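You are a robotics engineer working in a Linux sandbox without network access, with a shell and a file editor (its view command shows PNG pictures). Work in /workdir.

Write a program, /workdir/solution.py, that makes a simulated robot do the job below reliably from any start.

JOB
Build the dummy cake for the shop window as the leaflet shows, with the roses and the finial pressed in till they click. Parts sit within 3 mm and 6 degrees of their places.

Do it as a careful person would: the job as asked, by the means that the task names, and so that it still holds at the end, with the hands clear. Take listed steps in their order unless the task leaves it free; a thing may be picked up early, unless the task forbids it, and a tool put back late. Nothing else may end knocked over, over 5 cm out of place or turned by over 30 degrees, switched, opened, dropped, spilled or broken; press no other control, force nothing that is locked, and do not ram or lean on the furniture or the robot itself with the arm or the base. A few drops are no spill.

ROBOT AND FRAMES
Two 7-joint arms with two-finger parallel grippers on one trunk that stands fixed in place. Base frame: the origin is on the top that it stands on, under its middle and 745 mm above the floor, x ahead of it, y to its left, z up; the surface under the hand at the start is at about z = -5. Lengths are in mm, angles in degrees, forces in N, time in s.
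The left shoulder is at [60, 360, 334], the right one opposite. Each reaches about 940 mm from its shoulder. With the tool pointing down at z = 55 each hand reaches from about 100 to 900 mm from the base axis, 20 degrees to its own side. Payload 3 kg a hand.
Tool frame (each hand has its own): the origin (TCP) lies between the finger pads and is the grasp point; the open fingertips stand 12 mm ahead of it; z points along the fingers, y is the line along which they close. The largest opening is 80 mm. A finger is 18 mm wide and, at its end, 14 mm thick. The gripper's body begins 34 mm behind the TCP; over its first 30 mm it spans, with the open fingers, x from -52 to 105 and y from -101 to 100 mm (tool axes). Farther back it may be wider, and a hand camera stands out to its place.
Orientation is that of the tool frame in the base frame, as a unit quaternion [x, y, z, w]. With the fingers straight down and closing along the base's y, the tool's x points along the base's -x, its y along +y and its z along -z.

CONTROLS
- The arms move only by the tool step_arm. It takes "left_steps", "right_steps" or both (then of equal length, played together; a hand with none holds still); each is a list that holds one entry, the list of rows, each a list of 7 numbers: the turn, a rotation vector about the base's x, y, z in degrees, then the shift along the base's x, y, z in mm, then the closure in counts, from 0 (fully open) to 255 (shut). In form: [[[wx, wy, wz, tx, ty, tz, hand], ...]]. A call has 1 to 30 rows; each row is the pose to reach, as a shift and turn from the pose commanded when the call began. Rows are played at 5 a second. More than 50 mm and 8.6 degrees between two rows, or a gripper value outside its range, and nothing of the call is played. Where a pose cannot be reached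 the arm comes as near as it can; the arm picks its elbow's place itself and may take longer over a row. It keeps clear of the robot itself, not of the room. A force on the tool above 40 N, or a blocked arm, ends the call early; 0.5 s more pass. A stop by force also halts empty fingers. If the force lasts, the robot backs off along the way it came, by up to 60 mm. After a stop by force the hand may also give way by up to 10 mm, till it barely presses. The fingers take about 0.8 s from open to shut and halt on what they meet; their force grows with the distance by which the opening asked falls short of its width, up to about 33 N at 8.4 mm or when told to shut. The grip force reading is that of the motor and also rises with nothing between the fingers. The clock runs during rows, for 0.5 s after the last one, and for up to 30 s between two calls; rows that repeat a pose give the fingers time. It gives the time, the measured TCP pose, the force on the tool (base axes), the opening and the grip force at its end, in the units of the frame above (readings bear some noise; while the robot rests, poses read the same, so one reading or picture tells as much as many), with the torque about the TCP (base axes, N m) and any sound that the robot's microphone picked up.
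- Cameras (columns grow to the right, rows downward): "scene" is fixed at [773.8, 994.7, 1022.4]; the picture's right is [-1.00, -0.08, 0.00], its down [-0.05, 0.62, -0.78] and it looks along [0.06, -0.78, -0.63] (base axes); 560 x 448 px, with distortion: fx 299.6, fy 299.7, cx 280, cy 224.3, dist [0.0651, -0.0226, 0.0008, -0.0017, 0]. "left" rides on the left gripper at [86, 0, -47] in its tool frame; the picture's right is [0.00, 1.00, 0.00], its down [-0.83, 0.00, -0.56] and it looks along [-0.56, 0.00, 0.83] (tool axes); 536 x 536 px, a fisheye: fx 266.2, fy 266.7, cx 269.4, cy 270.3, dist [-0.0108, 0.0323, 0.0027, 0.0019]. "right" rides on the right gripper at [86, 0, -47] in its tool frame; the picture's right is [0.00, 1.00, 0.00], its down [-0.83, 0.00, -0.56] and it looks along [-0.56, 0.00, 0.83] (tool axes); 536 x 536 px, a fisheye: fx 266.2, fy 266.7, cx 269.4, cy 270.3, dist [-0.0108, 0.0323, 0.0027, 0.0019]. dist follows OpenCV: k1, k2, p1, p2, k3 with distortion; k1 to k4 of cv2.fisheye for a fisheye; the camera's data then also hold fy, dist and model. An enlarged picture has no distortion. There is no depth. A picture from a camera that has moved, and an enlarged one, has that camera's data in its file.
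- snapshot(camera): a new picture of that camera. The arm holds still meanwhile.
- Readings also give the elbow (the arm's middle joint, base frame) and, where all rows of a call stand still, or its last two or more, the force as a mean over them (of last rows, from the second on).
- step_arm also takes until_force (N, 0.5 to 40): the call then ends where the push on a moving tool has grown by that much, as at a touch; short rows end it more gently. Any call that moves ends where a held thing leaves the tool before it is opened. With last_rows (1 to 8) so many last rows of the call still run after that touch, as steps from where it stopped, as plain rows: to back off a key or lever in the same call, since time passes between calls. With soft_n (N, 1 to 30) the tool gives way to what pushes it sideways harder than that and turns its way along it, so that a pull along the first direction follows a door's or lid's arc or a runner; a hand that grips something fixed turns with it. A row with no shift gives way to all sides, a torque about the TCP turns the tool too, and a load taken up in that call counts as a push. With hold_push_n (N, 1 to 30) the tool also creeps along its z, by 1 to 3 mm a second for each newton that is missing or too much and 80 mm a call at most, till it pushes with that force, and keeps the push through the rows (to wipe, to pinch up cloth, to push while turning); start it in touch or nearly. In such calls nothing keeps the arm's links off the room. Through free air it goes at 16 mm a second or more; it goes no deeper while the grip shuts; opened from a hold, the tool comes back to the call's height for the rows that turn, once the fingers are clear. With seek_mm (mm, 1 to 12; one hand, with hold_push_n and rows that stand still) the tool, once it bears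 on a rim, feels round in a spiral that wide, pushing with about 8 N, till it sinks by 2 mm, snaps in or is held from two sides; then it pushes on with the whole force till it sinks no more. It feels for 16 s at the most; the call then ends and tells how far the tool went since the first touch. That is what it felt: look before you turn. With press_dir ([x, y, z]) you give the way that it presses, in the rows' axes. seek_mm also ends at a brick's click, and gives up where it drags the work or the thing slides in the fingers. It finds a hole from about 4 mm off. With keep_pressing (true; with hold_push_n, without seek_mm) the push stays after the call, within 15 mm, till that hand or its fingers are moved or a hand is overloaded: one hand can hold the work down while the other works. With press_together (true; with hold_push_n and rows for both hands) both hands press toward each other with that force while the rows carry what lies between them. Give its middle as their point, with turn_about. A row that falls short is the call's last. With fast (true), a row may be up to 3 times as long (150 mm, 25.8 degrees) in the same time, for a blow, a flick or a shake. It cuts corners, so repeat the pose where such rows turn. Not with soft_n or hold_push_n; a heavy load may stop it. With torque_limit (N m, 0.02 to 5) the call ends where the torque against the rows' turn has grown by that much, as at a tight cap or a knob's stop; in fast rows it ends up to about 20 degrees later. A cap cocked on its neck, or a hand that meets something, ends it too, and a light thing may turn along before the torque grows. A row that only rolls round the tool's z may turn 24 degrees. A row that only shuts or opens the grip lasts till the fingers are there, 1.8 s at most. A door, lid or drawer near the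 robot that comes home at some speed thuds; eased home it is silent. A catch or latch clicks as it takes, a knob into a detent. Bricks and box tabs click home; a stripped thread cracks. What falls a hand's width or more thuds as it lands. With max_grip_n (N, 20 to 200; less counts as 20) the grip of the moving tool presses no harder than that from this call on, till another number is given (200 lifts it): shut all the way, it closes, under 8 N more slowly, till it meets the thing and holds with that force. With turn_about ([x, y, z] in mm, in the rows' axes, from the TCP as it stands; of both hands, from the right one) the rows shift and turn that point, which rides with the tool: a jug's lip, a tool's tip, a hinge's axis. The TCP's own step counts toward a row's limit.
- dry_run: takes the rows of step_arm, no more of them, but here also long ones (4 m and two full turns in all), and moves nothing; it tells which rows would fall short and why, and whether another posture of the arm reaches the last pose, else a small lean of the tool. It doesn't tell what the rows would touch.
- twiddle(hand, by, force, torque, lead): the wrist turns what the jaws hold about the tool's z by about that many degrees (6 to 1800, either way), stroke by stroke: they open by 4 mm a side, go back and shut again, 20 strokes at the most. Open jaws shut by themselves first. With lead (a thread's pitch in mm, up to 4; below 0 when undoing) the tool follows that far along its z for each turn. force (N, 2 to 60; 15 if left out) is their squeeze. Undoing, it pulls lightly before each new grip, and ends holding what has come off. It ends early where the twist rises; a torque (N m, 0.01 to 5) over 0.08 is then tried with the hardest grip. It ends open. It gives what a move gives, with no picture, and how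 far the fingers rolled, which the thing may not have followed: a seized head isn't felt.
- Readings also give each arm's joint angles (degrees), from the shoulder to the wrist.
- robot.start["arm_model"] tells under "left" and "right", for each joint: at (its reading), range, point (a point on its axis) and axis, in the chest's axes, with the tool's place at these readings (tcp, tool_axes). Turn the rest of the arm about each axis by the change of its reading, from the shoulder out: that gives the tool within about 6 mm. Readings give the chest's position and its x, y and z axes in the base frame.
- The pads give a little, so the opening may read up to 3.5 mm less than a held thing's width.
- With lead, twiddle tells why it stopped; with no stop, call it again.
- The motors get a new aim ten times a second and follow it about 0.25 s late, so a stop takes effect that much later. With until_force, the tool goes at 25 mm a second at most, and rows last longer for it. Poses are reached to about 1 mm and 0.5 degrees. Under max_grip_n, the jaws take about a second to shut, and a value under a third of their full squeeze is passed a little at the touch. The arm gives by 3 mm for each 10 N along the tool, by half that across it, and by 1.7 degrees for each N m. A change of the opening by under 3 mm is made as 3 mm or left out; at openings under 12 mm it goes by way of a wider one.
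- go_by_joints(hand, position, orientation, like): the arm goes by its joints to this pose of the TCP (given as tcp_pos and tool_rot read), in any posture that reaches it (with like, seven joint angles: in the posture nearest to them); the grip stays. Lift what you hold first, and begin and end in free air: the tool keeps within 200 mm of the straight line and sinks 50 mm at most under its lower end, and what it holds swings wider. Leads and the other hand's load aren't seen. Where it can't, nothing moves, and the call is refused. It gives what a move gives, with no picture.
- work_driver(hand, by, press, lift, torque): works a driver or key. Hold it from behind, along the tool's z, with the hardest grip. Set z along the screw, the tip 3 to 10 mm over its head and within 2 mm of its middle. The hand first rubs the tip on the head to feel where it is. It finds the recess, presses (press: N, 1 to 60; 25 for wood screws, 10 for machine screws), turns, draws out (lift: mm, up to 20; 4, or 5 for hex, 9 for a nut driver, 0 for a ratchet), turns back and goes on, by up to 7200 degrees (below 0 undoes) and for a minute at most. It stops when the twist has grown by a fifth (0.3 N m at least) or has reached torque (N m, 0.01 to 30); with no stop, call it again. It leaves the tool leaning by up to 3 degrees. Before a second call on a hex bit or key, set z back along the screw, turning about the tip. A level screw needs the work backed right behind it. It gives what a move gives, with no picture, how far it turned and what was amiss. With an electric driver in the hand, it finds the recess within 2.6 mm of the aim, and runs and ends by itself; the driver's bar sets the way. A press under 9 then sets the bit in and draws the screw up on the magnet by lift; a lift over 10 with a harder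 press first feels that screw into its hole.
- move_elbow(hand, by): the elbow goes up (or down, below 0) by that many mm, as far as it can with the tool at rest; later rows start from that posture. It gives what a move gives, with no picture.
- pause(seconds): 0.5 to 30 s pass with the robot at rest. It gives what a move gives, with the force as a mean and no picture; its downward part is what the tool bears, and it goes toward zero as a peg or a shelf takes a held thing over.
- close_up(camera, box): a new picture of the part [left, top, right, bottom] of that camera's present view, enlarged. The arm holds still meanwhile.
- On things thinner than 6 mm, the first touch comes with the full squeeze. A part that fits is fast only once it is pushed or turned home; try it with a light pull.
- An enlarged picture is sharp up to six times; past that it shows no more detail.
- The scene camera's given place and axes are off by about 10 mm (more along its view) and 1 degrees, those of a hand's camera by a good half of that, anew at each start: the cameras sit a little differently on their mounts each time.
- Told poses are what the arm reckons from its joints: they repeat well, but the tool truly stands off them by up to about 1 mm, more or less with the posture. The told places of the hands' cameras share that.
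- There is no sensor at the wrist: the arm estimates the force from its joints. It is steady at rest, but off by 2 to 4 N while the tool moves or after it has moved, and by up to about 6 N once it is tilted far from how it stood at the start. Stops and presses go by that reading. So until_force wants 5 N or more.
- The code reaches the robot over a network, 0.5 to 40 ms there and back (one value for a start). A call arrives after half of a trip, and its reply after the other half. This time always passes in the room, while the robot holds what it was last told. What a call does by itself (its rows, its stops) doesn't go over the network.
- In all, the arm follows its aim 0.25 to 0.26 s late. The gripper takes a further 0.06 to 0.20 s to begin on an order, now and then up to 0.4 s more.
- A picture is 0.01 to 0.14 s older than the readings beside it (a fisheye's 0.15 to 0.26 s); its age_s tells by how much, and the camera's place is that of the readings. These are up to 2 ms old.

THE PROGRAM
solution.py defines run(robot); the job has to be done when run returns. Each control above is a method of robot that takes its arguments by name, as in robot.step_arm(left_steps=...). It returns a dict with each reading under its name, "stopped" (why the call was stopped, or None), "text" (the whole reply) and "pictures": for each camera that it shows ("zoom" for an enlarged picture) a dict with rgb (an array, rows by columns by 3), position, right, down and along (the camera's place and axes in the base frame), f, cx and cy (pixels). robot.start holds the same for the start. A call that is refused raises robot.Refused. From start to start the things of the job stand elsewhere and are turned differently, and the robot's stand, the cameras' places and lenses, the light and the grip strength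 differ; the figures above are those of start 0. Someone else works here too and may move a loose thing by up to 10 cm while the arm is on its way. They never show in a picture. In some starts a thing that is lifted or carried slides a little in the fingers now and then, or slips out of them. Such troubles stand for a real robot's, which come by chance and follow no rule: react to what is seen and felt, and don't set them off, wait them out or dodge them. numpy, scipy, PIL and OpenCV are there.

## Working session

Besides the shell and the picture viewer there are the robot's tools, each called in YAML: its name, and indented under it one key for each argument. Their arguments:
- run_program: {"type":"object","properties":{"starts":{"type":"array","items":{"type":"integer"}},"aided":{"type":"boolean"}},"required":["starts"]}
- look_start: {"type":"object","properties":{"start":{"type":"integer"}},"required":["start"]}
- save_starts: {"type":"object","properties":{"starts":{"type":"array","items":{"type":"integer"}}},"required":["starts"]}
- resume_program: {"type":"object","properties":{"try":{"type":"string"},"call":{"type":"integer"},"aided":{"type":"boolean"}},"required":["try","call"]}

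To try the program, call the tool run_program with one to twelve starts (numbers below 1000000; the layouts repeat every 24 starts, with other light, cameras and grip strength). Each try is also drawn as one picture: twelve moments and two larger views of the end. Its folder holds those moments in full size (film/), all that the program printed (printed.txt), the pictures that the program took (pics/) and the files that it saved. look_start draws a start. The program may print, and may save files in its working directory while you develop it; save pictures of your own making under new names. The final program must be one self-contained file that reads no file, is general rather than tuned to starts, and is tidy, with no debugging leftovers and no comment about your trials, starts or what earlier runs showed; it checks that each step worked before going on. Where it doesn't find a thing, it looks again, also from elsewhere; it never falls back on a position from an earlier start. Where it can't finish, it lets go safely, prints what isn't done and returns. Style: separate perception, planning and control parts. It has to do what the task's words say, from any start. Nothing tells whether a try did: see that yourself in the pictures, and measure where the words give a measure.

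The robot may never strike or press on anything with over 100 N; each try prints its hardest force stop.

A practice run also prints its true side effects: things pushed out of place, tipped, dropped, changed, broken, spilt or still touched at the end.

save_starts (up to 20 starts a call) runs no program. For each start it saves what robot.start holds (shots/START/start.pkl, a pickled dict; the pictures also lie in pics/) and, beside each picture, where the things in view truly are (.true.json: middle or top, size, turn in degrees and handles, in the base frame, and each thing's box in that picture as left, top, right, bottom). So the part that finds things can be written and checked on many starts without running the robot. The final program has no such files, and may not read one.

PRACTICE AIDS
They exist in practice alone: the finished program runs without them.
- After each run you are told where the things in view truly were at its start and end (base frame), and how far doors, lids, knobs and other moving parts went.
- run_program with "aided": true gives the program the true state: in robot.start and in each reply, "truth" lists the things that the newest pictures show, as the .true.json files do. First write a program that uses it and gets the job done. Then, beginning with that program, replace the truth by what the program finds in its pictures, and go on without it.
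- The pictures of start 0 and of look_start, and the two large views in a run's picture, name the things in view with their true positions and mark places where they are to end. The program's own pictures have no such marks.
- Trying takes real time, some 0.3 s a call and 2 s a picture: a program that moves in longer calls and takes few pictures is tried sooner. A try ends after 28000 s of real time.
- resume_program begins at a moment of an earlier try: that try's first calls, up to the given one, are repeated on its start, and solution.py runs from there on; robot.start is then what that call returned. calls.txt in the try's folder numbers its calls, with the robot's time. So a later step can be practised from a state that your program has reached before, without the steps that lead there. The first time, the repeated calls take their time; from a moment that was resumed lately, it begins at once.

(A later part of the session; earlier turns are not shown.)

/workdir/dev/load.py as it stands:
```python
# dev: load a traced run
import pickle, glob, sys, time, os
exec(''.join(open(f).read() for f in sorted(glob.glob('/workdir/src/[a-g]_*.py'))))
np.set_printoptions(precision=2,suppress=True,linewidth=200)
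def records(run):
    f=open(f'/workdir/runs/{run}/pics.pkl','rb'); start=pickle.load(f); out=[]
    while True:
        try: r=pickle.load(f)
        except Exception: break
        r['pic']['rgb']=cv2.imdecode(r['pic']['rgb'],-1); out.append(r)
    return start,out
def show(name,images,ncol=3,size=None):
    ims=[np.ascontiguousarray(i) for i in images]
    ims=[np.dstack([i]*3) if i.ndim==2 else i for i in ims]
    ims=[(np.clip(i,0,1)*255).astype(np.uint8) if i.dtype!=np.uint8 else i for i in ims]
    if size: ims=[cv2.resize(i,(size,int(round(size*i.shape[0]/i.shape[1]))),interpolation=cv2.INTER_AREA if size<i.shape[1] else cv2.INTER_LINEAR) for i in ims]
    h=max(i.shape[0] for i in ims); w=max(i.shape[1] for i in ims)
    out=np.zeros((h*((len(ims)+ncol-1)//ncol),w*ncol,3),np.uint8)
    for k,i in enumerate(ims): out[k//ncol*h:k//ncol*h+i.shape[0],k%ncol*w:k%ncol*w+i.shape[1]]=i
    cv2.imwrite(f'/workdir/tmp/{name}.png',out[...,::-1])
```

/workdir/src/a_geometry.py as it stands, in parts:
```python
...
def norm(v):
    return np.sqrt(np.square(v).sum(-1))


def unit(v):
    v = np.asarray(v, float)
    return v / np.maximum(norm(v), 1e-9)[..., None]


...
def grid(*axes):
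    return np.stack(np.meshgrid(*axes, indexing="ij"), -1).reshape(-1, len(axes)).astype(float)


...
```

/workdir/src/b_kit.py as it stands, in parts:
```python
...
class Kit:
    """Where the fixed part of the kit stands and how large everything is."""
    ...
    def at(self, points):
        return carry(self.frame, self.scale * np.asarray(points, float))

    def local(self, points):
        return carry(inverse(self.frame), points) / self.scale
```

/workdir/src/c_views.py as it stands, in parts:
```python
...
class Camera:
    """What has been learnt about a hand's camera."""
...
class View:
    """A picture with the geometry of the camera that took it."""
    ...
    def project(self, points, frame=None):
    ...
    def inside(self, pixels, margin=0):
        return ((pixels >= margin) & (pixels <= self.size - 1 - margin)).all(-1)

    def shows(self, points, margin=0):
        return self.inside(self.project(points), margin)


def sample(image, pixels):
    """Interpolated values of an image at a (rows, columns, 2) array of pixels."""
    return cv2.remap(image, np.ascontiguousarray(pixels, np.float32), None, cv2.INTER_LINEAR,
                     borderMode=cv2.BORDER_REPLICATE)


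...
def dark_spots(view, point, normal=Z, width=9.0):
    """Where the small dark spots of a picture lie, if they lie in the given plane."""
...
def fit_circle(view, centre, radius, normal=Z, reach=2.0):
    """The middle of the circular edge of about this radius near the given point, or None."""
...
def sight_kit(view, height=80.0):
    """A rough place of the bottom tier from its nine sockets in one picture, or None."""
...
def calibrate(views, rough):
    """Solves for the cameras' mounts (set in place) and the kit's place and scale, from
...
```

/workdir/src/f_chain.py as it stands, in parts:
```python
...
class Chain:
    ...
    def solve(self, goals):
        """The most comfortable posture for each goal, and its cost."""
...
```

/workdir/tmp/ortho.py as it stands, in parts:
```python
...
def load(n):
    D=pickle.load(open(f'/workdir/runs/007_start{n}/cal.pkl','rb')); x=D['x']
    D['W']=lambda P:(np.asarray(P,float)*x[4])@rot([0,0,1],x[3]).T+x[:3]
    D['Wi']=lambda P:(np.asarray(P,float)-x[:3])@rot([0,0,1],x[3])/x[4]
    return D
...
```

run_program:
  starts: [3,4,5,6,7,8,9,10,11,12,13]
  aided: true

```text
start 3: the program ran to its end; ended at 57 s after 55 calls; force stops 0; side effects: none; picture: runs/011_start3/film.png
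truly, at the start (base frame, mm): middle cake tier middle [542.0, -353.0, 46.0], turned -154.0 degrees; top cake tier middle [733.0, -443.0, 37.0], turned 23.0 degrees; cake pillar middle [392.0, 118.0, 5.0], turned -89.0 degrees; cake pillar middle [500.0, 107.0, 44.0], turned 89.0 degrees; cake pillar middle [501.0, 156.0, 44.0], turned 88.0 degrees; cake pillar middle [747.0, -2.0, 11.0], turned -96.0 degrees; cake pillar middle [699.0, 84.0, 18.0], turned -175.0 degrees; cake pillar middle [577.0, 292.0, 29.0], turned 111.0 degrees; pink sugar rose middle [440.0, 325.0, 7.0], turned -3.0 degrees; pink sugar rose middle [423.0, 225.0, 11.0], turned -162.0 degrees; pink sugar rose middle [688.0, 28.0, 18.0], turned -110.0 degrees; pink sugar rose middle [702.0, 269.0, 20.0], turned -50.0 degrees; pink sugar rose middle [411.0, -6.0, 5.0], turned -108.0 degrees; pink sugar rose middle [647.0, 302.0, 6.0], turned -19.0 degrees; yellow sugar rose middle [800.0, 133.0, 4.0], turned 17.0 degrees; yellow sugar rose middle [724.0, 138.0, 18.0], turned -134.0 degrees
truly, at the end (base frame, mm): middle cake tier middle [542.0, -353.0, 46.0], turned -154.0 degrees; top cake tier middle [733.0, -443.0, 37.0], turned 23.0 degrees; cake pillar middle [392.0, 118.0, 5.0], turned -89.0 degrees; cake pillar middle [500.0, 107.0, 44.0], turned 89.0 degrees; cake pillar middle [501.0, 156.0, 44.0], turned 88.0 degrees; cake pillar middle [747.0, -2.0, 11.0], turned -96.0 degrees; cake pillar middle [699.0, 84.0, 18.0], turned -175.0 degrees; cake pillar middle [577.0, 292.0, 29.0], turned 111.0 degrees; pink sugar rose middle [440.0, 325.0, 7.0], turned -3.0 degrees; pink sugar rose middle [423.0, 225.0, 11.0], turned -162.0 degrees; pink sugar rose middle [688.0, 28.0, 18.0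], turned -110.0 degrees; pink sugar rose middle [702.0, 269.0, 20.0], turned -50.0 degrees; pink sugar rose middle [411.0, -6.0, 5.0], turned -108.0 degrees; pink sugar rose middle [647.0, 302.0, 6.0], turned -19.0 degrees; yellow sugar rose middle [800.0, 133.0, 4.0], turned 17.0 degrees; yellow sugar rose middle [724.0, 138.0, 18.0], turned -134.0 degrees

start 4: the program ran to its end; ended at 62 s after 57 calls; force stops 0; side effects: none; picture: runs/011_start4/film.png
truly, at the start (base frame, mm): middle cake tier middle [468.0, -312.0, 49.0], turned 104.0 degrees; top cake tier middle [651.0, -430.0, 44.0], turned 40.0 degrees; cake pillar middle [715.0, 70.0, 31.0], turned 96.0 degrees; cake pillar middle [433.0, 200.0, 20.0], turned 5.0 degrees; cake pillar middle [720.0, 285.0, 20.0], turned 3.0 degrees; cake pillar middle [732.0, 222.0, 31.0], turned 60.0 degrees; cake pillar middle [653.0, 336.0, 10.0], turned -23.0 degrees; cake pillar middle [403.0, 75.0, 6.0], turned 174.0 degrees; pink sugar rose middle [681.0, -47.0, 22.0], turned 110.0 degrees; pink sugar rose middle [511.0, 339.0, 7.0], turned -99.0 degrees; pink sugar rose middle [676.0, 333.0, 13.0], turned 119.0 degrees; pink sugar rose middle [707.0, 108.0, 21.0], turned -176.0 degrees; pink sugar rose middle [687.0, 217.0, 22.0], turned -134.0 degrees; pink sugar rose middle [558.0, 333.0, 13.0], turned 155.0 degrees; yellow sugar rose middle [429.0, 157.0, 21.0], turned 63.0 degrees; yellow sugar rose middle [761.0, 149.0, 13.0], turned -180.0 degrees
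truly, at the end (base frame, mm): middle cake tier middle [468.0, -312.0, 49.0], turned 104.0 degrees; top cake tier middle [651.0, -430.0, 44.0], turned 40.0 degrees; cake pillar middle [715.0, 70.0, 31.0], turned 96.0 degrees; cake pillar middle [433.0, 200.0, 20.0], turned 5.0 degrees; cake pillar middle [720.0, 285.0, 20.0], turned 3.0 degrees; cake pillar middle [732.0, 222.0, 31.0], turned 60.0 degrees; cake pillar middle [653.0, 336.0, 10.0], turned -23.0 degrees; cake pillar middle [403.0, 75.0, 6.0], turned 174.0 degrees; pink sugar rose middle [681.0, -47.0, 22.0], turned 110.0 degrees; pink sugar rose middle [511.0, 339.0, 7.0], turned -99.0 degrees; pink sugar rose middle [676.0, 333.0, 13.0], turned 119.0 degrees; pink sugar rose middle [707.0, 108.0, 21.0], turned -176.0 degrees; pink sugar rose middle [687.0, 217.0, 22.0], turned -134.0 degrees; pink sugar rose middle [558.0, 333.0, 13.0], turned 155.0 degrees; yellow sugar rose middle [429.0, 157.0, 21.0], turned 63.0 degrees; yellow sugar rose middle [761.0, 149.0, 13.0], turned -180.0 degrees

start 5: the program ran to its end; ended at 61 s after 57 calls; force stops 0; side effects: none; picture: runs/011_start5/film.png
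truly, at the start (base frame, mm): middle cake tier middle [484.0, -475.0, 45.0], turned 174.0 degrees; top cake tier middle [664.0, -474.0, 40.0], turned -19.0 degrees; cake pillar middle [419.0, 57.0, 18.0], turned -50.0 degrees; cake pillar middle [742.0, 129.0, 28.0], turned -67.0 degrees; cake pillar middle [421.0, 191.0, 4.0], turned -9.0 degrees; cake pillar middle [636.0, 226.0, 8.0], turned -29.0 degrees; cake pillar middle [423.0, 16.0, 4.0], turned 163.0 degrees; cake pillar middle [734.0, -42.0, 4.0], turned -5.0 degrees; pink sugar rose middle [749.0, 64.0, 6.0], turned 166.0 degrees; pink sugar rose middle [711.0, 66.0, 18.0], turned 0.0 degrees; pink sugar rose middle [726.0, -147.0, 10.0], turned 77.0 degrees; pink sugar rose middle [797.0, 6.0, 6.0], turned -153.0 degrees; pink sugar rose middle [560.0, 227.0, 10.0], turned -33.0 degrees; pink sugar rose middle [575.0, 77.0, 26.0], turned -5.0 degrees; yellow sugar rose middle [462.0, 115.0, 19.0], turned -51.0 degrees; yellow sugar rose middle [747.0, -97.0, 5.0], turned 13.0 degrees
truly, at the end (base frame, mm): middle cake tier middle [484.0, -475.0, 45.0], turned 174.0 degrees; top cake tier middle [664.0, -474.0, 40.0], turned -19.0 degrees; cake pillar middle [419.0, 57.0, 18.0], turned -50.0 degrees; cake pillar middle [742.0, 129.0, 28.0], turned -67.0 degrees; cake pillar middle [421.0, 191.0, 4.0], turned -9.0 degrees; cake pillar middle [636.0, 226.0, 8.0], turned -29.0 degrees; cake pillar middle [423.0, 16.0, 4.0], turned 163.0 degrees; cake pillar middle [734.0, -42.0, 4.0], turned -5.0 degrees; pink sugar rose middle [749.0, 64.0, 6.0], turned 166.0 degrees; pink sugar rose middle [711.0, 66.0, 18.0], turned 0.0 degrees; pink sugar rose middle [726.0, -147.0, 10.0], turned 77.0 degrees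; pink sugar rose middle [797.0, 6.0, 6.0], turned -153.0 degrees; pink sugar rose middle [560.0, 227.0, 10.0], turned -33.0 degrees; pink sugar rose middle [575.0, 77.0, 26.0], turned -5.0 degrees; yellow sugar rose middle [462.0, 115.0, 19.0], turned -51.0 degrees; yellow sugar rose middle [747.0, -97.0, 5.0], turned 13.0 degrees

start 6: the program ran to its end; ended at 55 s after 55 calls; force stops 0; side effects: none; picture: runs/011_start6/film.png
truly, at the start (base frame, mm): middle cake tier middle [457.0, -207.0, 42.0], turned 110.0 degrees; top cake tier middle [554.0, -378.0, 37.0], turned -127.0 degrees; cake pillar middle [372.0, 429.0, 24.0], turned 149.0 degrees; cake pillar middle [339.0, 144.0, 0.0], turned -161.0 degrees; cake pillar middle [418.0, 433.0, 12.0], turned 12.0 degrees; cake pillar middle [670.0, 212.0, 8.0], turned 132.0 degrees; cake pillar middle [356.0, 259.0, 24.0], turned -106.0 degrees; cake pillar middle [358.0, 334.0, 24.0], turned -76.0 degrees; pink sugar rose middle [574.0, 460.0, 1.0], turned 39.0 degrees; pink sugar rose middle [439.0, 438.0, 6.0], turned 125.0 degrees; pink sugar rose middle [708.0, 289.0, 1.0], turned 66.0 degrees; pink sugar rose middle [640.0, 378.0, 15.0], turned -6.0 degrees; pink sugar rose middle [379.0, 293.0, 15.0], turned -41.0 degrees; pink sugar rose middle [538.0, 543.0, 2.0], turned -75.0 degrees; yellow sugar rose middle [618.0, 260.0, 15.0], turned -31.0 degrees; yellow sugar rose middle [620.0, 331.0, 15.0], turned -169.0 degrees
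truly, at the end (base frame, mm): middle cake tier middle [457.0, -207.0, 42.0], turned 110.0 degrees; top cake tier middle [554.0, -378.0, 37.0], turned -127.0 degrees; cake pillar middle [372.0, 429.0, 24.0], turned 149.0 degrees; cake pillar middle [339.0, 144.0, 0.0], turned -161.0 degrees; cake pillar middle [418.0, 433.0, 12.0], turned 12.0 degrees; cake pillar middle [670.0, 212.0, 8.0], turned 132.0 degrees; cake pillar middle [356.0, 259.0, 24.0], turned -106.0 degrees; cake pillar middle [358.0, 334.0, 24.0], turned -76.0 degrees; pink sugar rose middle [574.0, 460.0, 1.0], turned 39.0 degrees; pink sugar rose middle [439.0, 438.0, 6.0], turned 125.0 degrees; pink sugar rose middle [708.0, 289.0, 1.0], turned 66.0 degrees; pink sugar rose middle [640.0, 378.0, 15.0], turned -6.0 degrees; pink sugar rose middle [379.0, 293.0, 15.0], turned -41.0 degrees; pink sugar rose middle [538.0, 543.0, 2.0], turned -75.0 degrees; yellow sugar rose middle [618.0, 260.0, 15.0], turned -31.0 degrees; yellow sugar rose middle [620.0, 331.0, 15.0], turned -169.0 degrees

start 7: the program ran to its end; ended at 57 s after 55 calls; force stops 0; side effects: none; picture: runs/011_start7/film.png
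truly, at the start (base frame, mm): middle cake tier middle [560.0, -329.0, 43.0], turned 110.0 degrees; top cake tier middle [676.0, -500.0, 37.0], turned 124.0 degrees; cake pillar middle [397.0, 257.0, 0.0], turned -174.0 degrees; cake pillar middle [591.0, 327.0, 25.0], turned 91.0 degrees; cake pillar middle [458.0, 127.0, 25.0], turned -142.0 degrees; cake pillar middle [466.0, 328.0, 25.0], turned -164.0 degrees; cake pillar middle [476.0, 171.0, 13.0], turned 5.0 degrees; cake pillar middle [453.0, 211.0, 8.0], turned -26.0 degrees; pink sugar rose middle [787.0, 163.0, 1.0], turned -65.0 degrees; pink sugar rose middle [720.0, 275.0, 15.0], turned -40.0 degrees; pink sugar rose middle [717.0, 129.0, 15.0], turned -152.0 degrees; pink sugar rose middle [723.0, 217.0, 15.0], turned -135.0 degrees; pink sugar rose middle [537.0, 340.0, 1.0], turned 71.0 degrees; pink sugar rose middle [596.0, 175.0, 23.0], turned 0.0 degrees; yellow sugar rose middle [474.0, 75.0, 15.0], turned -155.0 degrees; yellow sugar rose middle [740.0, 59.0, 15.0], turned -97.0 degrees
truly, at the end (base frame, mm): middle cake tier middle [560.0, -329.0, 43.0], turned 110.0 degrees; top cake tier middle [676.0, -500.0, 37.0], turned 124.0 degrees; cake pillar middle [397.0, 257.0, 0.0], turned -174.0 degrees; cake pillar middle [591.0, 327.0, 25.0], turned 91.0 degrees; cake pillar middle [458.0, 127.0, 25.0], turned -142.0 degrees; cake pillar middle [466.0, 328.0, 25.0], turned -164.0 degrees; cake pillar middle [476.0, 171.0, 13.0], turned 5.0 degrees; cake pillar middle [453.0, 211.0, 8.0], turned -26.0 degrees; pink sugar rose middle [787.0, 163.0, 1.0], turned -65.0 degrees; pink sugar rose middle [720.0, 275.0, 15.0], turned -40.0 degrees; pink sugar rose middle [717.0, 129.0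, 15.0], turned -152.0 degrees; pink sugar rose middle [723.0, 217.0, 15.0], turned -135.0 degrees; pink sugar rose middle [537.0, 340.0, 1.0], turned 71.0 degrees; pink sugar rose middle [596.0, 175.0, 23.0], turned 0.0 degrees; yellow sugar rose middle [474.0, 75.0, 15.0], turned -155.0 degrees; yellow sugar rose middle [740.0, 59.0, 15.0], turned -97.0 degrees

start 8: the program ran to its end; ended at 60 s after 57 calls; force stops 0; side effects: none; picture: runs/011_start8/film.png
truly, at the start (base frame, mm): middle cake tier middle [477.0, -335.0, 46.0], turned 113.0 degrees; top cake tier middle [597.0, -527.0, 37.0], turned 124.0 degrees; cake pillar middle [615.0, 269.0, 17.0], turned -10.0 degrees; cake pillar middle [332.0, 128.0, 4.0], turned 17.0 degrees; cake pillar middle [344.0, 44.0, 4.0], turned -175.0 degrees; cake pillar middle [638.0, 67.0, 17.0], turned -21.0 degrees; cake pillar middle [546.0, 315.0, 8.0], turned 162.0 degrees; cake pillar middle [621.0, 111.0, 17.0], turned 177.0 degrees; pink sugar rose middle [431.0, 299.0, 11.0], turned 160.0 degrees; pink sugar rose middle [570.0, 313.0, 6.0], turned 159.0 degrees; pink sugar rose middle [573.0, 111.0, 27.0], turned 3.0 degrees; pink sugar rose middle [709.0, 200.0, 6.0], turned 146.0 degrees; pink sugar rose middle [674.0, -54.0, 11.0], turned -16.0 degrees; pink sugar rose middle [353.0, 191.0, 8.0], turned -149.0 degrees; yellow sugar rose middle [688.0, 176.0, 6.0], turned 22.0 degrees; yellow sugar rose middle [342.0, 307.0, 6.0], turned -167.0 degrees
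truly, at the end (base frame, mm): middle cake tier middle [477.0, -335.0, 46.0], turned 113.0 degrees; top cake tier middle [597.0, -527.0, 37.0], turned 124.0 degrees; cake pillar middle [615.0, 269.0, 17.0], turned -10.0 degrees; cake pillar middle [332.0, 128.0, 4.0], turned 17.0 degrees; cake pillar middle [344.0, 44.0, 4.0], turned -175.0 degrees; cake pillar middle [638.0, 67.0, 17.0], turned -21.0 degrees; cake pillar middle [546.0, 315.0, 8.0], turned 162.0 degrees; cake pillar middle [621.0, 111.0, 17.0], turned 177.0 degrees; pink sugar rose middle [431.0, 299.0, 11.0], turned 160.0 degrees; pink sugar rose middle [570.0, 313.0, 6.0], turned 159.0 degrees; pink sugar rose middle [573.0, 111.0, 27.0], turned 3.0 degrees; pink sugar rose middle [709.0, 200.0, 6.0], turned 146.0 degrees; pink sugar rose middle [674.0, -54.0, 11.0], turned -16.0 degrees; pink sugar rose middle [353.0, 191.0, 8.0], turned -149.0 degrees; yellow sugar rose middle [688.0, 176.0, 6.0], turned 22.0 degrees; yellow sugar rose middle [342.0, 307.0, 6.0], turned -167.0 degrees

start 9: the program ran to its end; ended at 58 s after 56 calls; force stops 0; side effects: none; picture: runs/011_start9/film.png
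truly, at the start (base frame, mm): middle cake tier middle [399.0, -350.0, 44.0], turned 79.0 degrees; top cake tier middle [629.0, -417.0, 39.0], turned -164.0 degrees; cake pillar middle [644.0, 183.0, 15.0], turned -13.0 degrees; cake pillar middle [260.0, 266.0, 2.0], turned 178.0 degrees; cake pillar middle [635.0, 79.0, 15.0], turned -39.0 degrees; cake pillar middle [511.0, 371.0, 6.0], turned -174.0 degrees; cake pillar middle [350.0, 161.0, 2.0], turned -175.0 degrees; cake pillar middle [720.0, 295.0, 2.0], turned 173.0 degrees; pink sugar rose middle [603.0, 360.0, 8.0], turned 15.0 degrees; pink sugar rose middle [403.0, 309.0, 17.0], turned 23.0 degrees; pink sugar rose middle [396.0, 206.0, 17.0], turned -24.0 degrees; pink sugar rose middle [600.0, 257.0, 25.0], turned -3.0 degrees; pink sugar rose middle [712.0, 253.0, 3.0], turned -101.0 degrees; pink sugar rose middle [390.0, 360.0, 3.0], turned 151.0 degrees; yellow sugar rose middle [658.0, 252.0, 17.0], turned -26.0 degrees; yellow sugar rose middle [639.0, 370.0, 3.0], turned 159.0 degrees
truly, at the end (base frame, mm): middle cake tier middle [399.0, -350.0, 44.0], turned 79.0 degrees; top cake tier middle [629.0, -417.0, 39.0], turned -164.0 degrees; cake pillar middle [644.0, 183.0, 15.0], turned -13.0 degrees; cake pillar middle [260.0, 266.0, 2.0], turned 178.0 degrees; cake pillar middle [635.0, 79.0, 15.0], turned -39.0 degrees; cake pillar middle [511.0, 371.0, 6.0], turned -174.0 degrees; cake pillar middle [350.0, 161.0, 2.0], turned -175.0 degrees; cake pillar middle [720.0, 295.0, 2.0], turned 173.0 degrees; pink sugar rose middle [603.0, 360.0, 8.0], turned 15.0 degrees; pink sugar rose middle [403.0, 309.0, 17.0], turned 23.0 degrees; pink sugar rose middle [396.0, 206.0, 17.0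], turned -24.0 degrees; pink sugar rose middle [600.0, 257.0, 25.0], turned -3.0 degrees; pink sugar rose middle [712.0, 253.0, 3.0], turned -101.0 degrees; pink sugar rose middle [390.0, 360.0, 3.0], turned 151.0 degrees; yellow sugar rose middle [658.0, 252.0, 17.0], turned -26.0 degrees; yellow sugar rose middle [639.0, 370.0, 3.0], turned 159.0 degrees

start 10: the program ran to its end; ended at 58 s after 57 calls; force stops 0; side effects: none; picture: runs/011_start10/film.png
truly, at the start (base frame, mm): middle cake tier middle [470.0, -368.0, 45.0], turned 90.0 degrees; top cake tier middle [640.0, -364.0, 40.0], turned -76.0 degrees; cake pillar middle [688.0, 79.0, 17.0], turned -5.0 degrees; cake pillar middle [413.0, 254.0, 9.0], turned 80.0 degrees; cake pillar middle [769.0, 184.0, 3.0], turned -136.0 degrees; cake pillar middle [650.0, 333.0, 27.0], turned -28.0 degrees; cake pillar middle [580.0, 373.0, 3.0], turned -2.0 degrees; cake pillar middle [433.0, 178.0, 17.0], turned 175.0 degrees; pink sugar rose middle [723.0, 109.0, 5.0], turned 38.0 degrees; pink sugar rose middle [564.0, 245.0, 26.0], turned -5.0 degrees; pink sugar rose middle [713.0, 251.0, 18.0], turned 178.0 degrees; pink sugar rose middle [520.0, 346.0, 10.0], turned 172.0 degrees; pink sugar rose middle [678.0, -68.0, 16.0], turned -120.0 degrees; pink sugar rose middle [727.0, 348.0, 3.0], turned 127.0 degrees; yellow sugar rose middle [740.0, 10.0, 5.0], turned -111.0 degrees; yellow sugar rose middle [681.0, 152.0, 18.0], turned -126.0 degrees
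truly, at the end (base frame, mm): middle cake tier middle [470.0, -368.0, 45.0], turned 90.0 degrees; top cake tier middle [640.0, -364.0, 40.0], turned -76.0 degrees; cake pillar middle [688.0, 79.0, 17.0], turned -5.0 degrees; cake pillar middle [413.0, 254.0, 9.0], turned 80.0 degrees; cake pillar middle [769.0, 184.0, 3.0], turned -136.0 degrees; cake pillar middle [650.0, 333.0, 27.0], turned -28.0 degrees; cake pillar middle [580.0, 373.0, 3.0], turned -2.0 degrees; cake pillar middle [433.0, 178.0, 17.0], turned 175.0 degrees; pink sugar rose middle [723.0, 109.0, 5.0], turned 38.0 degrees; pink sugar rose middle [564.0, 245.0, 26.0], turned -5.0 degrees; pink sugar rose middle [713.0, 251.0, 18.0], turned 178.0 degrees; pink sugar rose middle [520.0, 346.0, 10.0], turned 172.0 degrees; pink sugar rose middle [678.0, -68.0, 16.0], turned -120.0 degrees; pink sugar rose middle [727.0, 348.0, 3.0], turned 127.0 degrees; yellow sugar rose middle [740.0, 10.0, 5.0], turned -111.0 degrees; yellow sugar rose middle [681.0, 152.0, 18.0], turned -126.0 degrees

start 11: the program ran to its end; ended at 55 s after 56 calls; force stops 0; side effects: none; picture: runs/011_start11/film.png
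truly, at the start (base frame, mm): middle cake tier middle [445.0, -319.0, 45.0], turned 94.0 degrees; top cake tier middle [690.0, -306.0, 36.0], turned -122.0 degrees; cake pillar middle [336.0, 270.0, 4.0], turned -21.0 degrees; cake pillar middle [432.0, 189.0, 42.0], turned 91.0 degrees; cake pillar middle [675.0, 142.0, 12.0], turned -59.0 degrees; cake pillar middle [699.0, 166.0, 4.0], turned 100.0 degrees; cake pillar middle [369.0, 306.0, 28.0], turned -105.0 degrees; cake pillar middle [633.0, 323.0, 17.0], turned -174.0 degrees; pink sugar rose middle [554.0, 411.0, 6.0], turned 2.0 degrees; pink sugar rose middle [377.0, 391.0, 6.0], turned -179.0 degrees; pink sugar rose middle [373.0, 200.0, 8.0], turned -172.0 degrees; pink sugar rose middle [694.0, 55.0, 4.0], turned 33.0 degrees; pink sugar rose middle [665.0, 4.0, 18.0], turned 115.0 degrees; pink sugar rose middle [714.0, 245.0, 4.0], turned -173.0 degrees; yellow sugar rose middle [622.0, 281.0, 19.0], turned -111.0 degrees; yellow sugar rose middle [620.0, 437.0, 4.0], turned -116.0 degrees
truly, at the end (base frame, mm): middle cake tier middle [445.0, -319.0, 45.0], turned 94.0 degrees; top cake tier middle [690.0, -306.0, 36.0], turned -122.0 degrees; cake pillar middle [336.0, 270.0, 4.0], turned -21.0 degrees; cake pillar middle [432.0, 189.0, 42.0], turned 91.0 degrees; cake pillar middle [675.0, 142.0, 12.0], turned -59.0 degrees; cake pillar middle [699.0, 166.0, 4.0], turned 100.0 degrees; cake pillar middle [369.0, 306.0, 28.0], turned -105.0 degrees; cake pillar middle [633.0, 323.0, 17.0], turned -174.0 degrees; pink sugar rose middle [554.0, 411.0, 6.0], turned 2.0 degrees; pink sugar rose middle [377.0, 391.0, 6.0], turned -179.0 degrees; pink sugar rose middle [373.0, 200.0, 8.0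], turned -172.0 degrees; pink sugar rose middle [694.0, 55.0, 4.0], turned 33.0 degrees; pink sugar rose middle [665.0, 4.0, 18.0], turned 115.0 degrees; pink sugar rose middle [714.0, 245.0, 4.0], turned -173.0 degrees; yellow sugar rose middle [622.0, 281.0, 19.0], turned -111.0 degrees; yellow sugar rose middle [620.0, 437.0, 4.0], turned -116.0 degrees

start 12: the program ran to its end; ended at 55 s after 56 calls; force stops 0; side effects: none; picture: runs/011_start12/film.png
truly, at the start (base frame, mm): middle cake tier middle [478.0, -252.0, 46.0], turned -84.0 degrees; top cake tier middle [685.0, -241.0, 41.0], turned -152.0 degrees; cake pillar middle [708.0, -24.0, 28.0], turned 75.0 degrees; cake pillar middle [466.0, 253.0, 43.0], turned 91.0 degrees; cake pillar middle [724.0, 323.0, 4.0], turned 171.0 degrees; cake pillar middle [684.0, 255.0, 18.0], turned -20.0 degrees; cake pillar middle [345.0, 235.0, 4.0], turned -116.0 degrees; cake pillar middle [405.0, 225.0, 28.0], turned 21.0 degrees; pink sugar rose middle [428.0, 490.0, 6.0], turned -65.0 degrees; pink sugar rose middle [662.0, 393.0, 19.0], turned 155.0 degrees; pink sugar rose middle [717.0, 23.0, 6.0], turned -34.0 degrees; pink sugar rose middle [572.0, 443.0, 9.0], turned 112.0 degrees; pink sugar rose middle [667.0, 181.0, 19.0], turned -78.0 degrees; pink sugar rose middle [423.0, 264.0, 19.0], turned 170.0 degrees; yellow sugar rose middle [710.0, 196.0, 4.0], turned 89.0 degrees; yellow sugar rose middle [425.0, 385.0, 19.0], turned 142.0 degrees
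truly, at the end (base frame, mm): middle cake tier middle [478.0, -252.0, 46.0], turned -84.0 degrees; top cake tier middle [685.0, -241.0, 41.0], turned -152.0 degrees; cake pillar middle [708.0, -24.0, 28.0], turned 75.0 degrees; cake pillar middle [466.0, 253.0, 43.0], turned 91.0 degrees; cake pillar middle [724.0, 323.0, 4.0], turned 171.0 degrees; cake pillar middle [684.0, 255.0, 18.0], turned -20.0 degrees; cake pillar middle [345.0, 235.0, 4.0], turned -116.0 degrees; cake pillar middle [405.0, 225.0, 28.0], turned 21.0 degrees; pink sugar rose middle [428.0, 490.0, 6.0], turned -65.0 degrees; pink sugar rose middle [662.0, 393.0, 19.0], turned 155.0 degrees; pink sugar rose middle [717.0, 23.0, 6.0], turned -34.0 degrees; pink sugar rose middle [572.0, 443.0, 9.0], turned 112.0 degrees; pink sugar rose middle [667.0, 181.0, 19.0], turned -78.0 degrees; pink sugar rose middle [423.0, 264.0, 19.0], turned 170.0 degrees; yellow sugar rose middle [710.0, 196.0, 4.0], turned 89.0 degrees; yellow sugar rose middle [425.0, 385.0, 19.0], turned 142.0 degrees

start 13: the program ran to its end; ended at 58 s after 56 calls; force stops 0; side effects: none; picture: runs/011_start13/film.png
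truly, at the start (base frame, mm): middle cake tier middle [428.0, -281.0, 50.0], turned 169.0 degrees; top cake tier middle [588.0, -392.0, 44.0], turned -7.0 degrees; cake pillar middle [657.0, 371.0, 32.0], turned -99.0 degrees; cake pillar middle [665.0, 239.0, 21.0], turned -17.0 degrees; cake pillar middle [464.0, 245.0, 47.0], turned 84.0 degrees; cake pillar middle [412.0, 131.0, 21.0], turned 30.0 degrees; cake pillar middle [716.0, 323.0, 32.0], turned 122.0 degrees; cake pillar middle [666.0, 71.0, 21.0], turned 50.0 degrees; pink sugar rose middle [557.0, 419.0, 9.0], turned -101.0 degrees; pink sugar rose middle [482.0, 429.0, 7.0], turned -96.0 degrees; pink sugar rose middle [615.0, 180.0, 31.0], turned -6.0 degrees; pink sugar rose middle [340.0, 173.0, 9.0], turned 73.0 degrees; pink sugar rose middle [398.0, 229.0, 9.0], turned -144.0 degrees; pink sugar rose middle [428.0, 335.0, 23.0], turned -18.0 degrees; yellow sugar rose middle [610.0, 131.0, 31.0], turned -6.0 degrees; yellow sugar rose middle [707.0, 213.0, 10.0], turned -94.0 degrees
truly, at the end (base frame, mm): middle cake tier middle [428.0, -281.0, 50.0], turned 169.0 degrees; top cake tier middle [588.0, -392.0, 44.0], turned -7.0 degrees; cake pillar middle [657.0, 371.0, 32.0], turned -99.0 degrees; cake pillar middle [665.0, 239.0, 21.0], turned -17.0 degrees; cake pillar middle [464.0, 245.0, 47.0], turned 84.0 degrees; cake pillar middle [412.0, 131.0, 21.0], turned 30.0 degrees; cake pillar middle [716.0, 323.0, 32.0], turned 122.0 degrees; cake pillar middle [666.0, 71.0, 21.0], turned 50.0 degrees; pink sugar rose middle [557.0, 419.0, 9.0], turned -101.0 degrees; pink sugar rose middle [482.0, 429.0, 7.0], turned -96.0 degrees; pink sugar rose middle [615.0, 180.0, 31.0],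 turned -6.0 degrees; pink sugar rose middle [340.0, 173.0, 9.0], turned 73.0 degrees; pink sugar rose middle [398.0, 229.0, 9.0], turned -144.0 degrees; pink sugar rose middle [428.0, 335.0, 23.0], turned -18.0 degrees; yellow sugar rose middle [610.0, 131.0, 31.0], turned -6.0 degrees; yellow sugar rose middle [707.0, 213.0, 10.0], turned -94.0 degrees
```

```bash
cd /workdir && cat >> dev/load.py <<'EOF'
SURVEYS={i:f'{10 if i<3 else 11:03d}_start{i}' for i in range(14)}
def survey(i):
    run=SURVEYS.get(i,i); s,R=records(run); cams={'left':Camera(),'right':Camera()}
    V=[]
    for r in R:
        v=View(r['pic'],cams[r['hand']]); v.hand=r['hand']; v.n=r['n']; v.state=r['state']; v.who=r['who']; V.append(v)
    out={}
    for h in cams:
        L=[v for v in V if v.hand==h][-16:]
        out[h]=dict(wide=[L[0],L[6]],cal=[L[1],L[7]]+L[12:],tiles=L[2:6]+L[8:12])
    f=f'/workdir/runs/{run}/kit.pkl'
    if not os.path.exists(f):
        kit=calibrate(out['right']['cal']+out['left']['cal'],sight_kit(V[2]))
        pickle.dump((kit.centre,kit.yaw,kit.scale,{h:(c.mount,c.white) for h,c in cams.items()}),open(f,'wb'))
    c,y,sc,m=pickle.load(open(f,'rb'))
    for h in cams: cams[h].mount,cams[h].white=m[h]
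    return Kit(c,y,sc),out,R[4]['truth']
def ortho(v,kit,z,xr=(-300,260),yr=(-640,640),res=1.):
    g=grid(np.arange(*xr,res),np.arange(*yr,res),[z]).reshape(len(np.arange(*xr,res)),-1,3)
    px=v.project(kit.at(g)); im=sample(v.rgb,px); im[~v.inside(px)]=0; return im
EOF
python3 - <<'EOF'
exec(open('/workdir/dev/load.py').read())
P=[]
im=np.full((560,1280,3),255,np.uint8)
for i in range(14):
    kit,V,T=survey(i)
    print(i,kit.centre,round(kit.yaw,2),round(kit.scale,4),T[0]['size'],T[1]['size'],T[0]['foot_top_z'],round(kit.centre[2]-75*kit.scale,1),V['left']['wide'][0].camera.white,V['right']['wide'][0].camera.white,T[0]['tilt'],T[1]['tilt'])
    for t in T:
        p=kit.local(t['centre']); col={'m':(0,0,0),'t':(0,0,255),'c':(200,150,0),'p':(255,0,150),'y':(0,200,0)}[t['name'][0]]
        cv2.circle(im,(int(p[1]+640),int(p[0]+300)),{'m':76,'t':49}.get(t['name'][0],5),col,1 if t['name'][0] in 'mt' else -1)
cv2.rectangle(im,(640-410,300-131),(640+411,300+160),(0,0,0)); cv2.rectangle(im,(640+153,300-105),(640+398,300+110),(0,0,0)); cv2.circle(im,(640,300),122,(0,0,0))
show('v',[im],1,900)
EOF
```

```text
0 [579.83  34.97  84.34] 3.1 1.0031 [153.0, 153.0, 78.0] [98.0, 98.0, 67.0] [9.0, 86.0] 9.1 [1.01 1.   0.88] [1.04 1.   0.79] 0 0
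1 [517.38 -77.93  81.34] 2.02 0.9451 [145.0, 145.0, 73.0] [93.0, 93.0, 63.0] [10.0, 83.0] 10.5 [1.02 1.   0.82] [1.01 1.   0.79] 0 0
2 [501.15  64.76  77.48] 6.74 0.9728 [149.0, 149.0, 75.0] [95.0, 95.0, 65.0] [4.0, 80.0] 4.5 [1.12 1.   0.88] [1.1  1.   0.91] 0 0
3 [ 567.41 -106.87   81.01] -1.93 0.9553 [146.0, 146.0, 74.0] [94.0, 94.0, 64.0] [9.0, 83.0] 9.4 [1.02 1.   0.89] [1.04 1.   0.9 ] 0 12
4 [529.33 -86.66  85.89] -5.57 0.9979 [152.0, 152.0, 77.0] [98.0, 98.0, 66.0] [10.0, 87.0] 11.0 [1.1  1.   0.86] [1.05 1.   0.86] 0 0
5 [ 550.11 -184.78   80.51] -5.33 0.9648 [147.0, 147.0, 75.0] [94.0, 94.0, 64.0] [8.0, 83.0] 8.1 [1.17 1.   0.94] [1.21 1.   0.87] 0 0
6 [496.52  19.26  77.85] -0.38 0.9831 [150.0, 150.0, 76.0] [96.0, 96.0, 65.0] [4.0, 80.0] 4.1 [1.1  1.   0.91] [1.11 1.   0.86] 0 0
7 [597.5  -97.85  79.52] 0.32 1.0026 [153.0, 153.0, 77.0] [98.0, 98.0, 67.0] [4.0, 81.0] 4.3 [1.09 1.   0.83] [1.05 1.   0.81] 0 0
8 [ 504.22 -108.93   81.53] 2.94 0.9739 [148.0, 148.0, 75.0] [95.0, 95.0, 65.0] [8.0, 83.0] 8.5 [1.08 1.   0.88] [1.12 1.   0.84] 0 12
9 [502.03 -61.12  80.82] -2.73 0.9962 [152.0, 152.0, 77.0] [97.0, 97.0, 66.0] [6.0, 83.0] 6.1 [1.07 1.   0.85] [1.08 1.   0.8 ] 0 0
10 [535.51 -71.05  81.09] -5.26 0.9787 [149.0, 149.0, 76.0] [96.0, 96.0, 65.0] [7.0, 83.0] 7.7 [1.06 1.   0.85] [1.07 1.   0.84] 0 0
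11 [510.47 -19.62  79.06] 1.2 0.9455 [144.0, 144.0, 73.0] [92.0, 92.0, 63.0] [8.0, 81.0] 8.2 [1.03 1.   0.86] [1.05 1.   0.8 ] 0 12
12 [544.38  39.68  81.78] 0.62 0.9672 [147.0, 147.0, 75.0] [94.0, 94.0, 64.0] [9.0, 83.0] 9.2 [1.13 1.   0.89] [1.17 1.   0.85] 0 0
13 [511.9  -26.75  85.73] -5.89 0.9727 [148.0, 148.0, 75.0] [95.0, 95.0, 65.0] [12.0, 87.0] 12.8 [1.03 1.   0.83] [1.21 1.   0.78] 0 0
```

View /workdir/tmp/v.png

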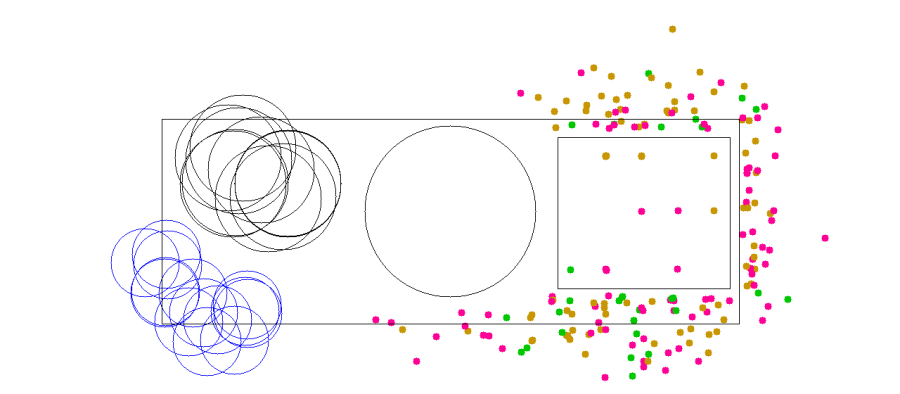

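```bash
cd /workdir && python3 - <<'EOF'
exec(open('/workdir/dev/load.py').read())
holes=grid([-78,0,82],[170,221,272,323,374],[-60])
res=[]
acc=[[],[]]
for i in range(14):
    kit,V,T=survey(i)
    out=[]
    for k,h in enumerate(holes):
        r=4.2 if k<5 or k==9 else 2.7
        A=np.zeros((3,3)); b=np.zeros(3); eyes=[]
        for v in V['left']['tiles']+V['left']['cal']+V['right']['cal']:
            p=kit.at(h)
            if not v.shows(p,15): continue
            sp=v.maps.setdefault('sp',None)
            if sp is None: sp=v.maps['sp']=dark_spots(v,kit.at(holes[7]))
            if not len(sp): continue
            d=norm(sp-p)
            if d.min()>5: continue
            c=fit_circle(v,sp[d.argmin()],r*kit.scale,reach=1.5)
            if c is None: continue
            u=unit(c-v.position); M=np.eye(3)-np.outer(u,u); A+=M; b+=M@v.position; eyes.append(v.position)
        out.append(kit.local(np.linalg.solve(A,b)) if len(eyes)>1 and np.ptp(eyes,axis=0).max()>100 else [np.nan]*3)
    res.append(out)
    for j,z in enumerate((-60,-75.4)):
        for v in V['left']['tiles']+V['right']['tiles']:
            o=ortho(v,kit,z,(-180,220),(-450,450),1).astype(np.float32); m=(o.max(2)>0)
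            if not len(acc[j]): acc[j]=[o*0,m*0.]
            acc[j][0]+=o; acc[j][1]+=m
res=np.array(res); print(np.c_[np.nanmedian(res,0),np.nanstd(res,0)])
show('v',[(a/np.maximum(m,1)[...,None]).astype(np.uint8) for a,m in acc],1)
for j,(a,m) in enumerate(acc):
    g=(a/np.maximum(m,1)[...,None]).mean(2)
    def edges(p,o): d=np.gradient(p); k=[i for i in range(1,len(d)-1) if abs(d[i])>2 and abs(d[i])>=max(abs(d[i-1]),abs(d[i+1]))]; return [(i+o,round(float(d[i]),1)) for i in k]
    print(j,'x',edges(g[:,450+185:450+205].mean(1),-180),edges(g[:,450+335:450+360].mean(1),-180)); print(j,'y',edges(g[180+20:180+60].mean(0),-450))
EOF
```

```text
[[-78.31 171.2  -59.74   0.11   0.14   0.21]
 [-78.37 221.94 -59.92   0.11   0.13   0.46]
 [-78.5  272.77 -59.86   0.16   0.11   0.76]
 [-78.5  323.62 -60.1    0.2    0.21   1.08]
 [-78.59 374.53 -60.09   0.26   0.21   1.1 ]
 [ -0.04 171.16 -59.95   0.11   0.13   0.19]
 [ -0.09 221.98 -59.77   0.17   0.15   0.23]
 [ -0.17 272.81 -60.04   0.15   0.17   0.6 ]
 [ -0.27 323.64 -60.06   0.2    0.23   0.97]
 [ -0.28 374.66 -60.22   0.19   0.29   1.05]
 [ 83.17 171.22 -59.89   0.15   0.16   0.24]
 [ 83.15 222.16 -59.8    0.14   0.17   0.28]
 [ 83.07 272.91 -59.8    0.21   0.23   0.34]
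 [ 82.92 323.73 -59.72   0.35   0.26   0.92]
 [ 82.9  374.65 -59.68   0.31   0.34   0.81]]
0 x [(-175, -3.5), (-172, -3.4), (-166, -3.2), (-156, -3.8), (-153, 2.6), (-145, -2.4), (-126, 19.1), (-119, -2.2), (-114, 2.4), (-105, 3.7), (-85, 3.5), (-69, -2.5), (-59, -2.3), (-50, 2.7), (-45, 2.4), (-29, -2.8), (19, 2.1), (36, -2.5), (40, -3.8), (44, -2.8), (56, 2.3), (81, -2.0), (100, 2.4), (104, 2.5), (110, -20.3), (115, 4.9), (125, 3.2), (129, 3.0), (138, 2.3), (155, -16.4), (161, -2.4), (166, 2.7), (218, -2.3)] [(-167, 2.1), (-159, -2.3), (-131, 2.7), (-126, 19.6), (-122, -5.8), (-117, -2.8), (-105, 22.2), (-96, -2.9), (-85, 2.1), (-79, 2.5), (-54, -3.8), (27, 2.7), (29, 2.7), (38, -2.4), (43, -3.6), (85, -2.2), (89, -2.5), (110, -22.7), (113, 5.3), (135, 3.8), (139, 3.4), (155, -19.1), (190, 2.2), (211, -2.7)]
0 y [(-409, 7.8), (-399, 13.1), (-129, -2.9), (-122, 3.3), (-115, 8.2), (-104, -5.9), (-90, 2.5), (-43, -2.1), (-27, 2.1), (2, -2.3), (17, 2.2), (38, 2.2), (57, -2.5), (91, -4.0), (95, -5.1), (104, 2.9), (112, -2.1), (120, -5.2), (123, 3.0), (130, 2.8), (146, -4.1), (148, 19.1), (398, -25.7), (402, 7.6), (409, -11.3), (413, 3.2)]
1 x [(-172, -6.2), (-164, -3.9), (-159, 4.1), (-131, 25.3), (-120, 2.6), (-109, 2.7), (-89, 2.9), (-84, -2.2), (-78, 3.9), (-52, 2.4), (-47, 2.3), (-30, -2.1), (37, -2.4), (41, -3.1), (45, -5.7), (83, -2.1), (88, -2.1), (100, 2.3), (103, 2.5), (107, 2.3), (114, -15.3), (119, 4.5), (127, 2.3), (133, 3.1), (140, -3.0), (143, 3.1), (160, -19.9), (166, -2.8), (172, 2.5)] [(-174, 3.0), (-167, -2.8), (-132, 23.4), (-128, -4.0), (-121, -2.5), (-110, 15.0), (-101, -2.6), (-78, 3.9), (-58, -3.6), (26, 2.5), (28, 2.7), (39, -3.1), (45, -3.3), (65, 2.2), (88, -2.0), (92, -2.4), (114, -18.0), (117, 5.0), (139, 3.8), (157, -3.3), (160, -24.1), (197, 2.3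)]
1 y [(-410, 20.6), (-118, 2.9), (-112, 4.8), (-107, 2.2), (-94, -3.0), (-78, 2.7), (-36, -2.1), (-24, 2.3), (16, -2.4), (44, -2.3), (76, -2.5), (78, -2.4), (111, -5.0), (122, 4.0), (131, -2.2), (139, 6.1), (150, 9.7), (398, -12.6), (403, 7.4), (410, -20.7), (414, 3.5), (427, -3.0)]
```

View /workdir/tmp/v.png

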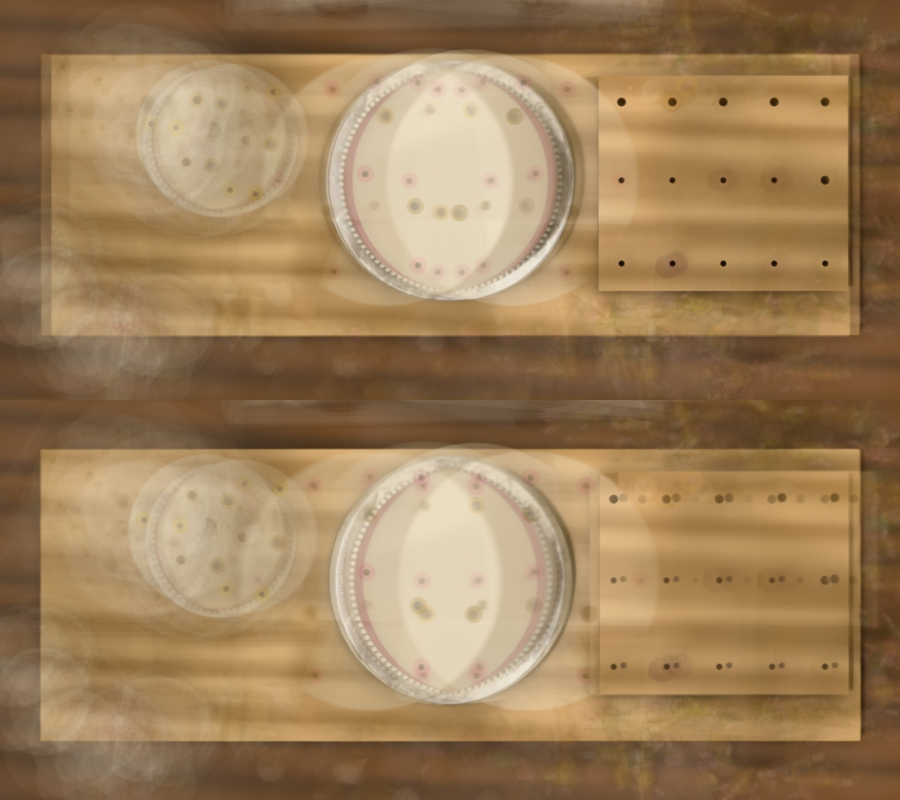

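```bash
cd /workdir
python3 - <<'EOF'
exec(open('/workdir/dev/load.py').read())
ims=[]
for i in range(12):
    kit,V,T=survey(i)
    v=V['left']['tiles'][3]
    ims.append(np.clip(v.rgb/v.camera.white,0,255).astype(np.uint8))
show('v',ims,4,420)
EOF
```

```text
(no output)
```

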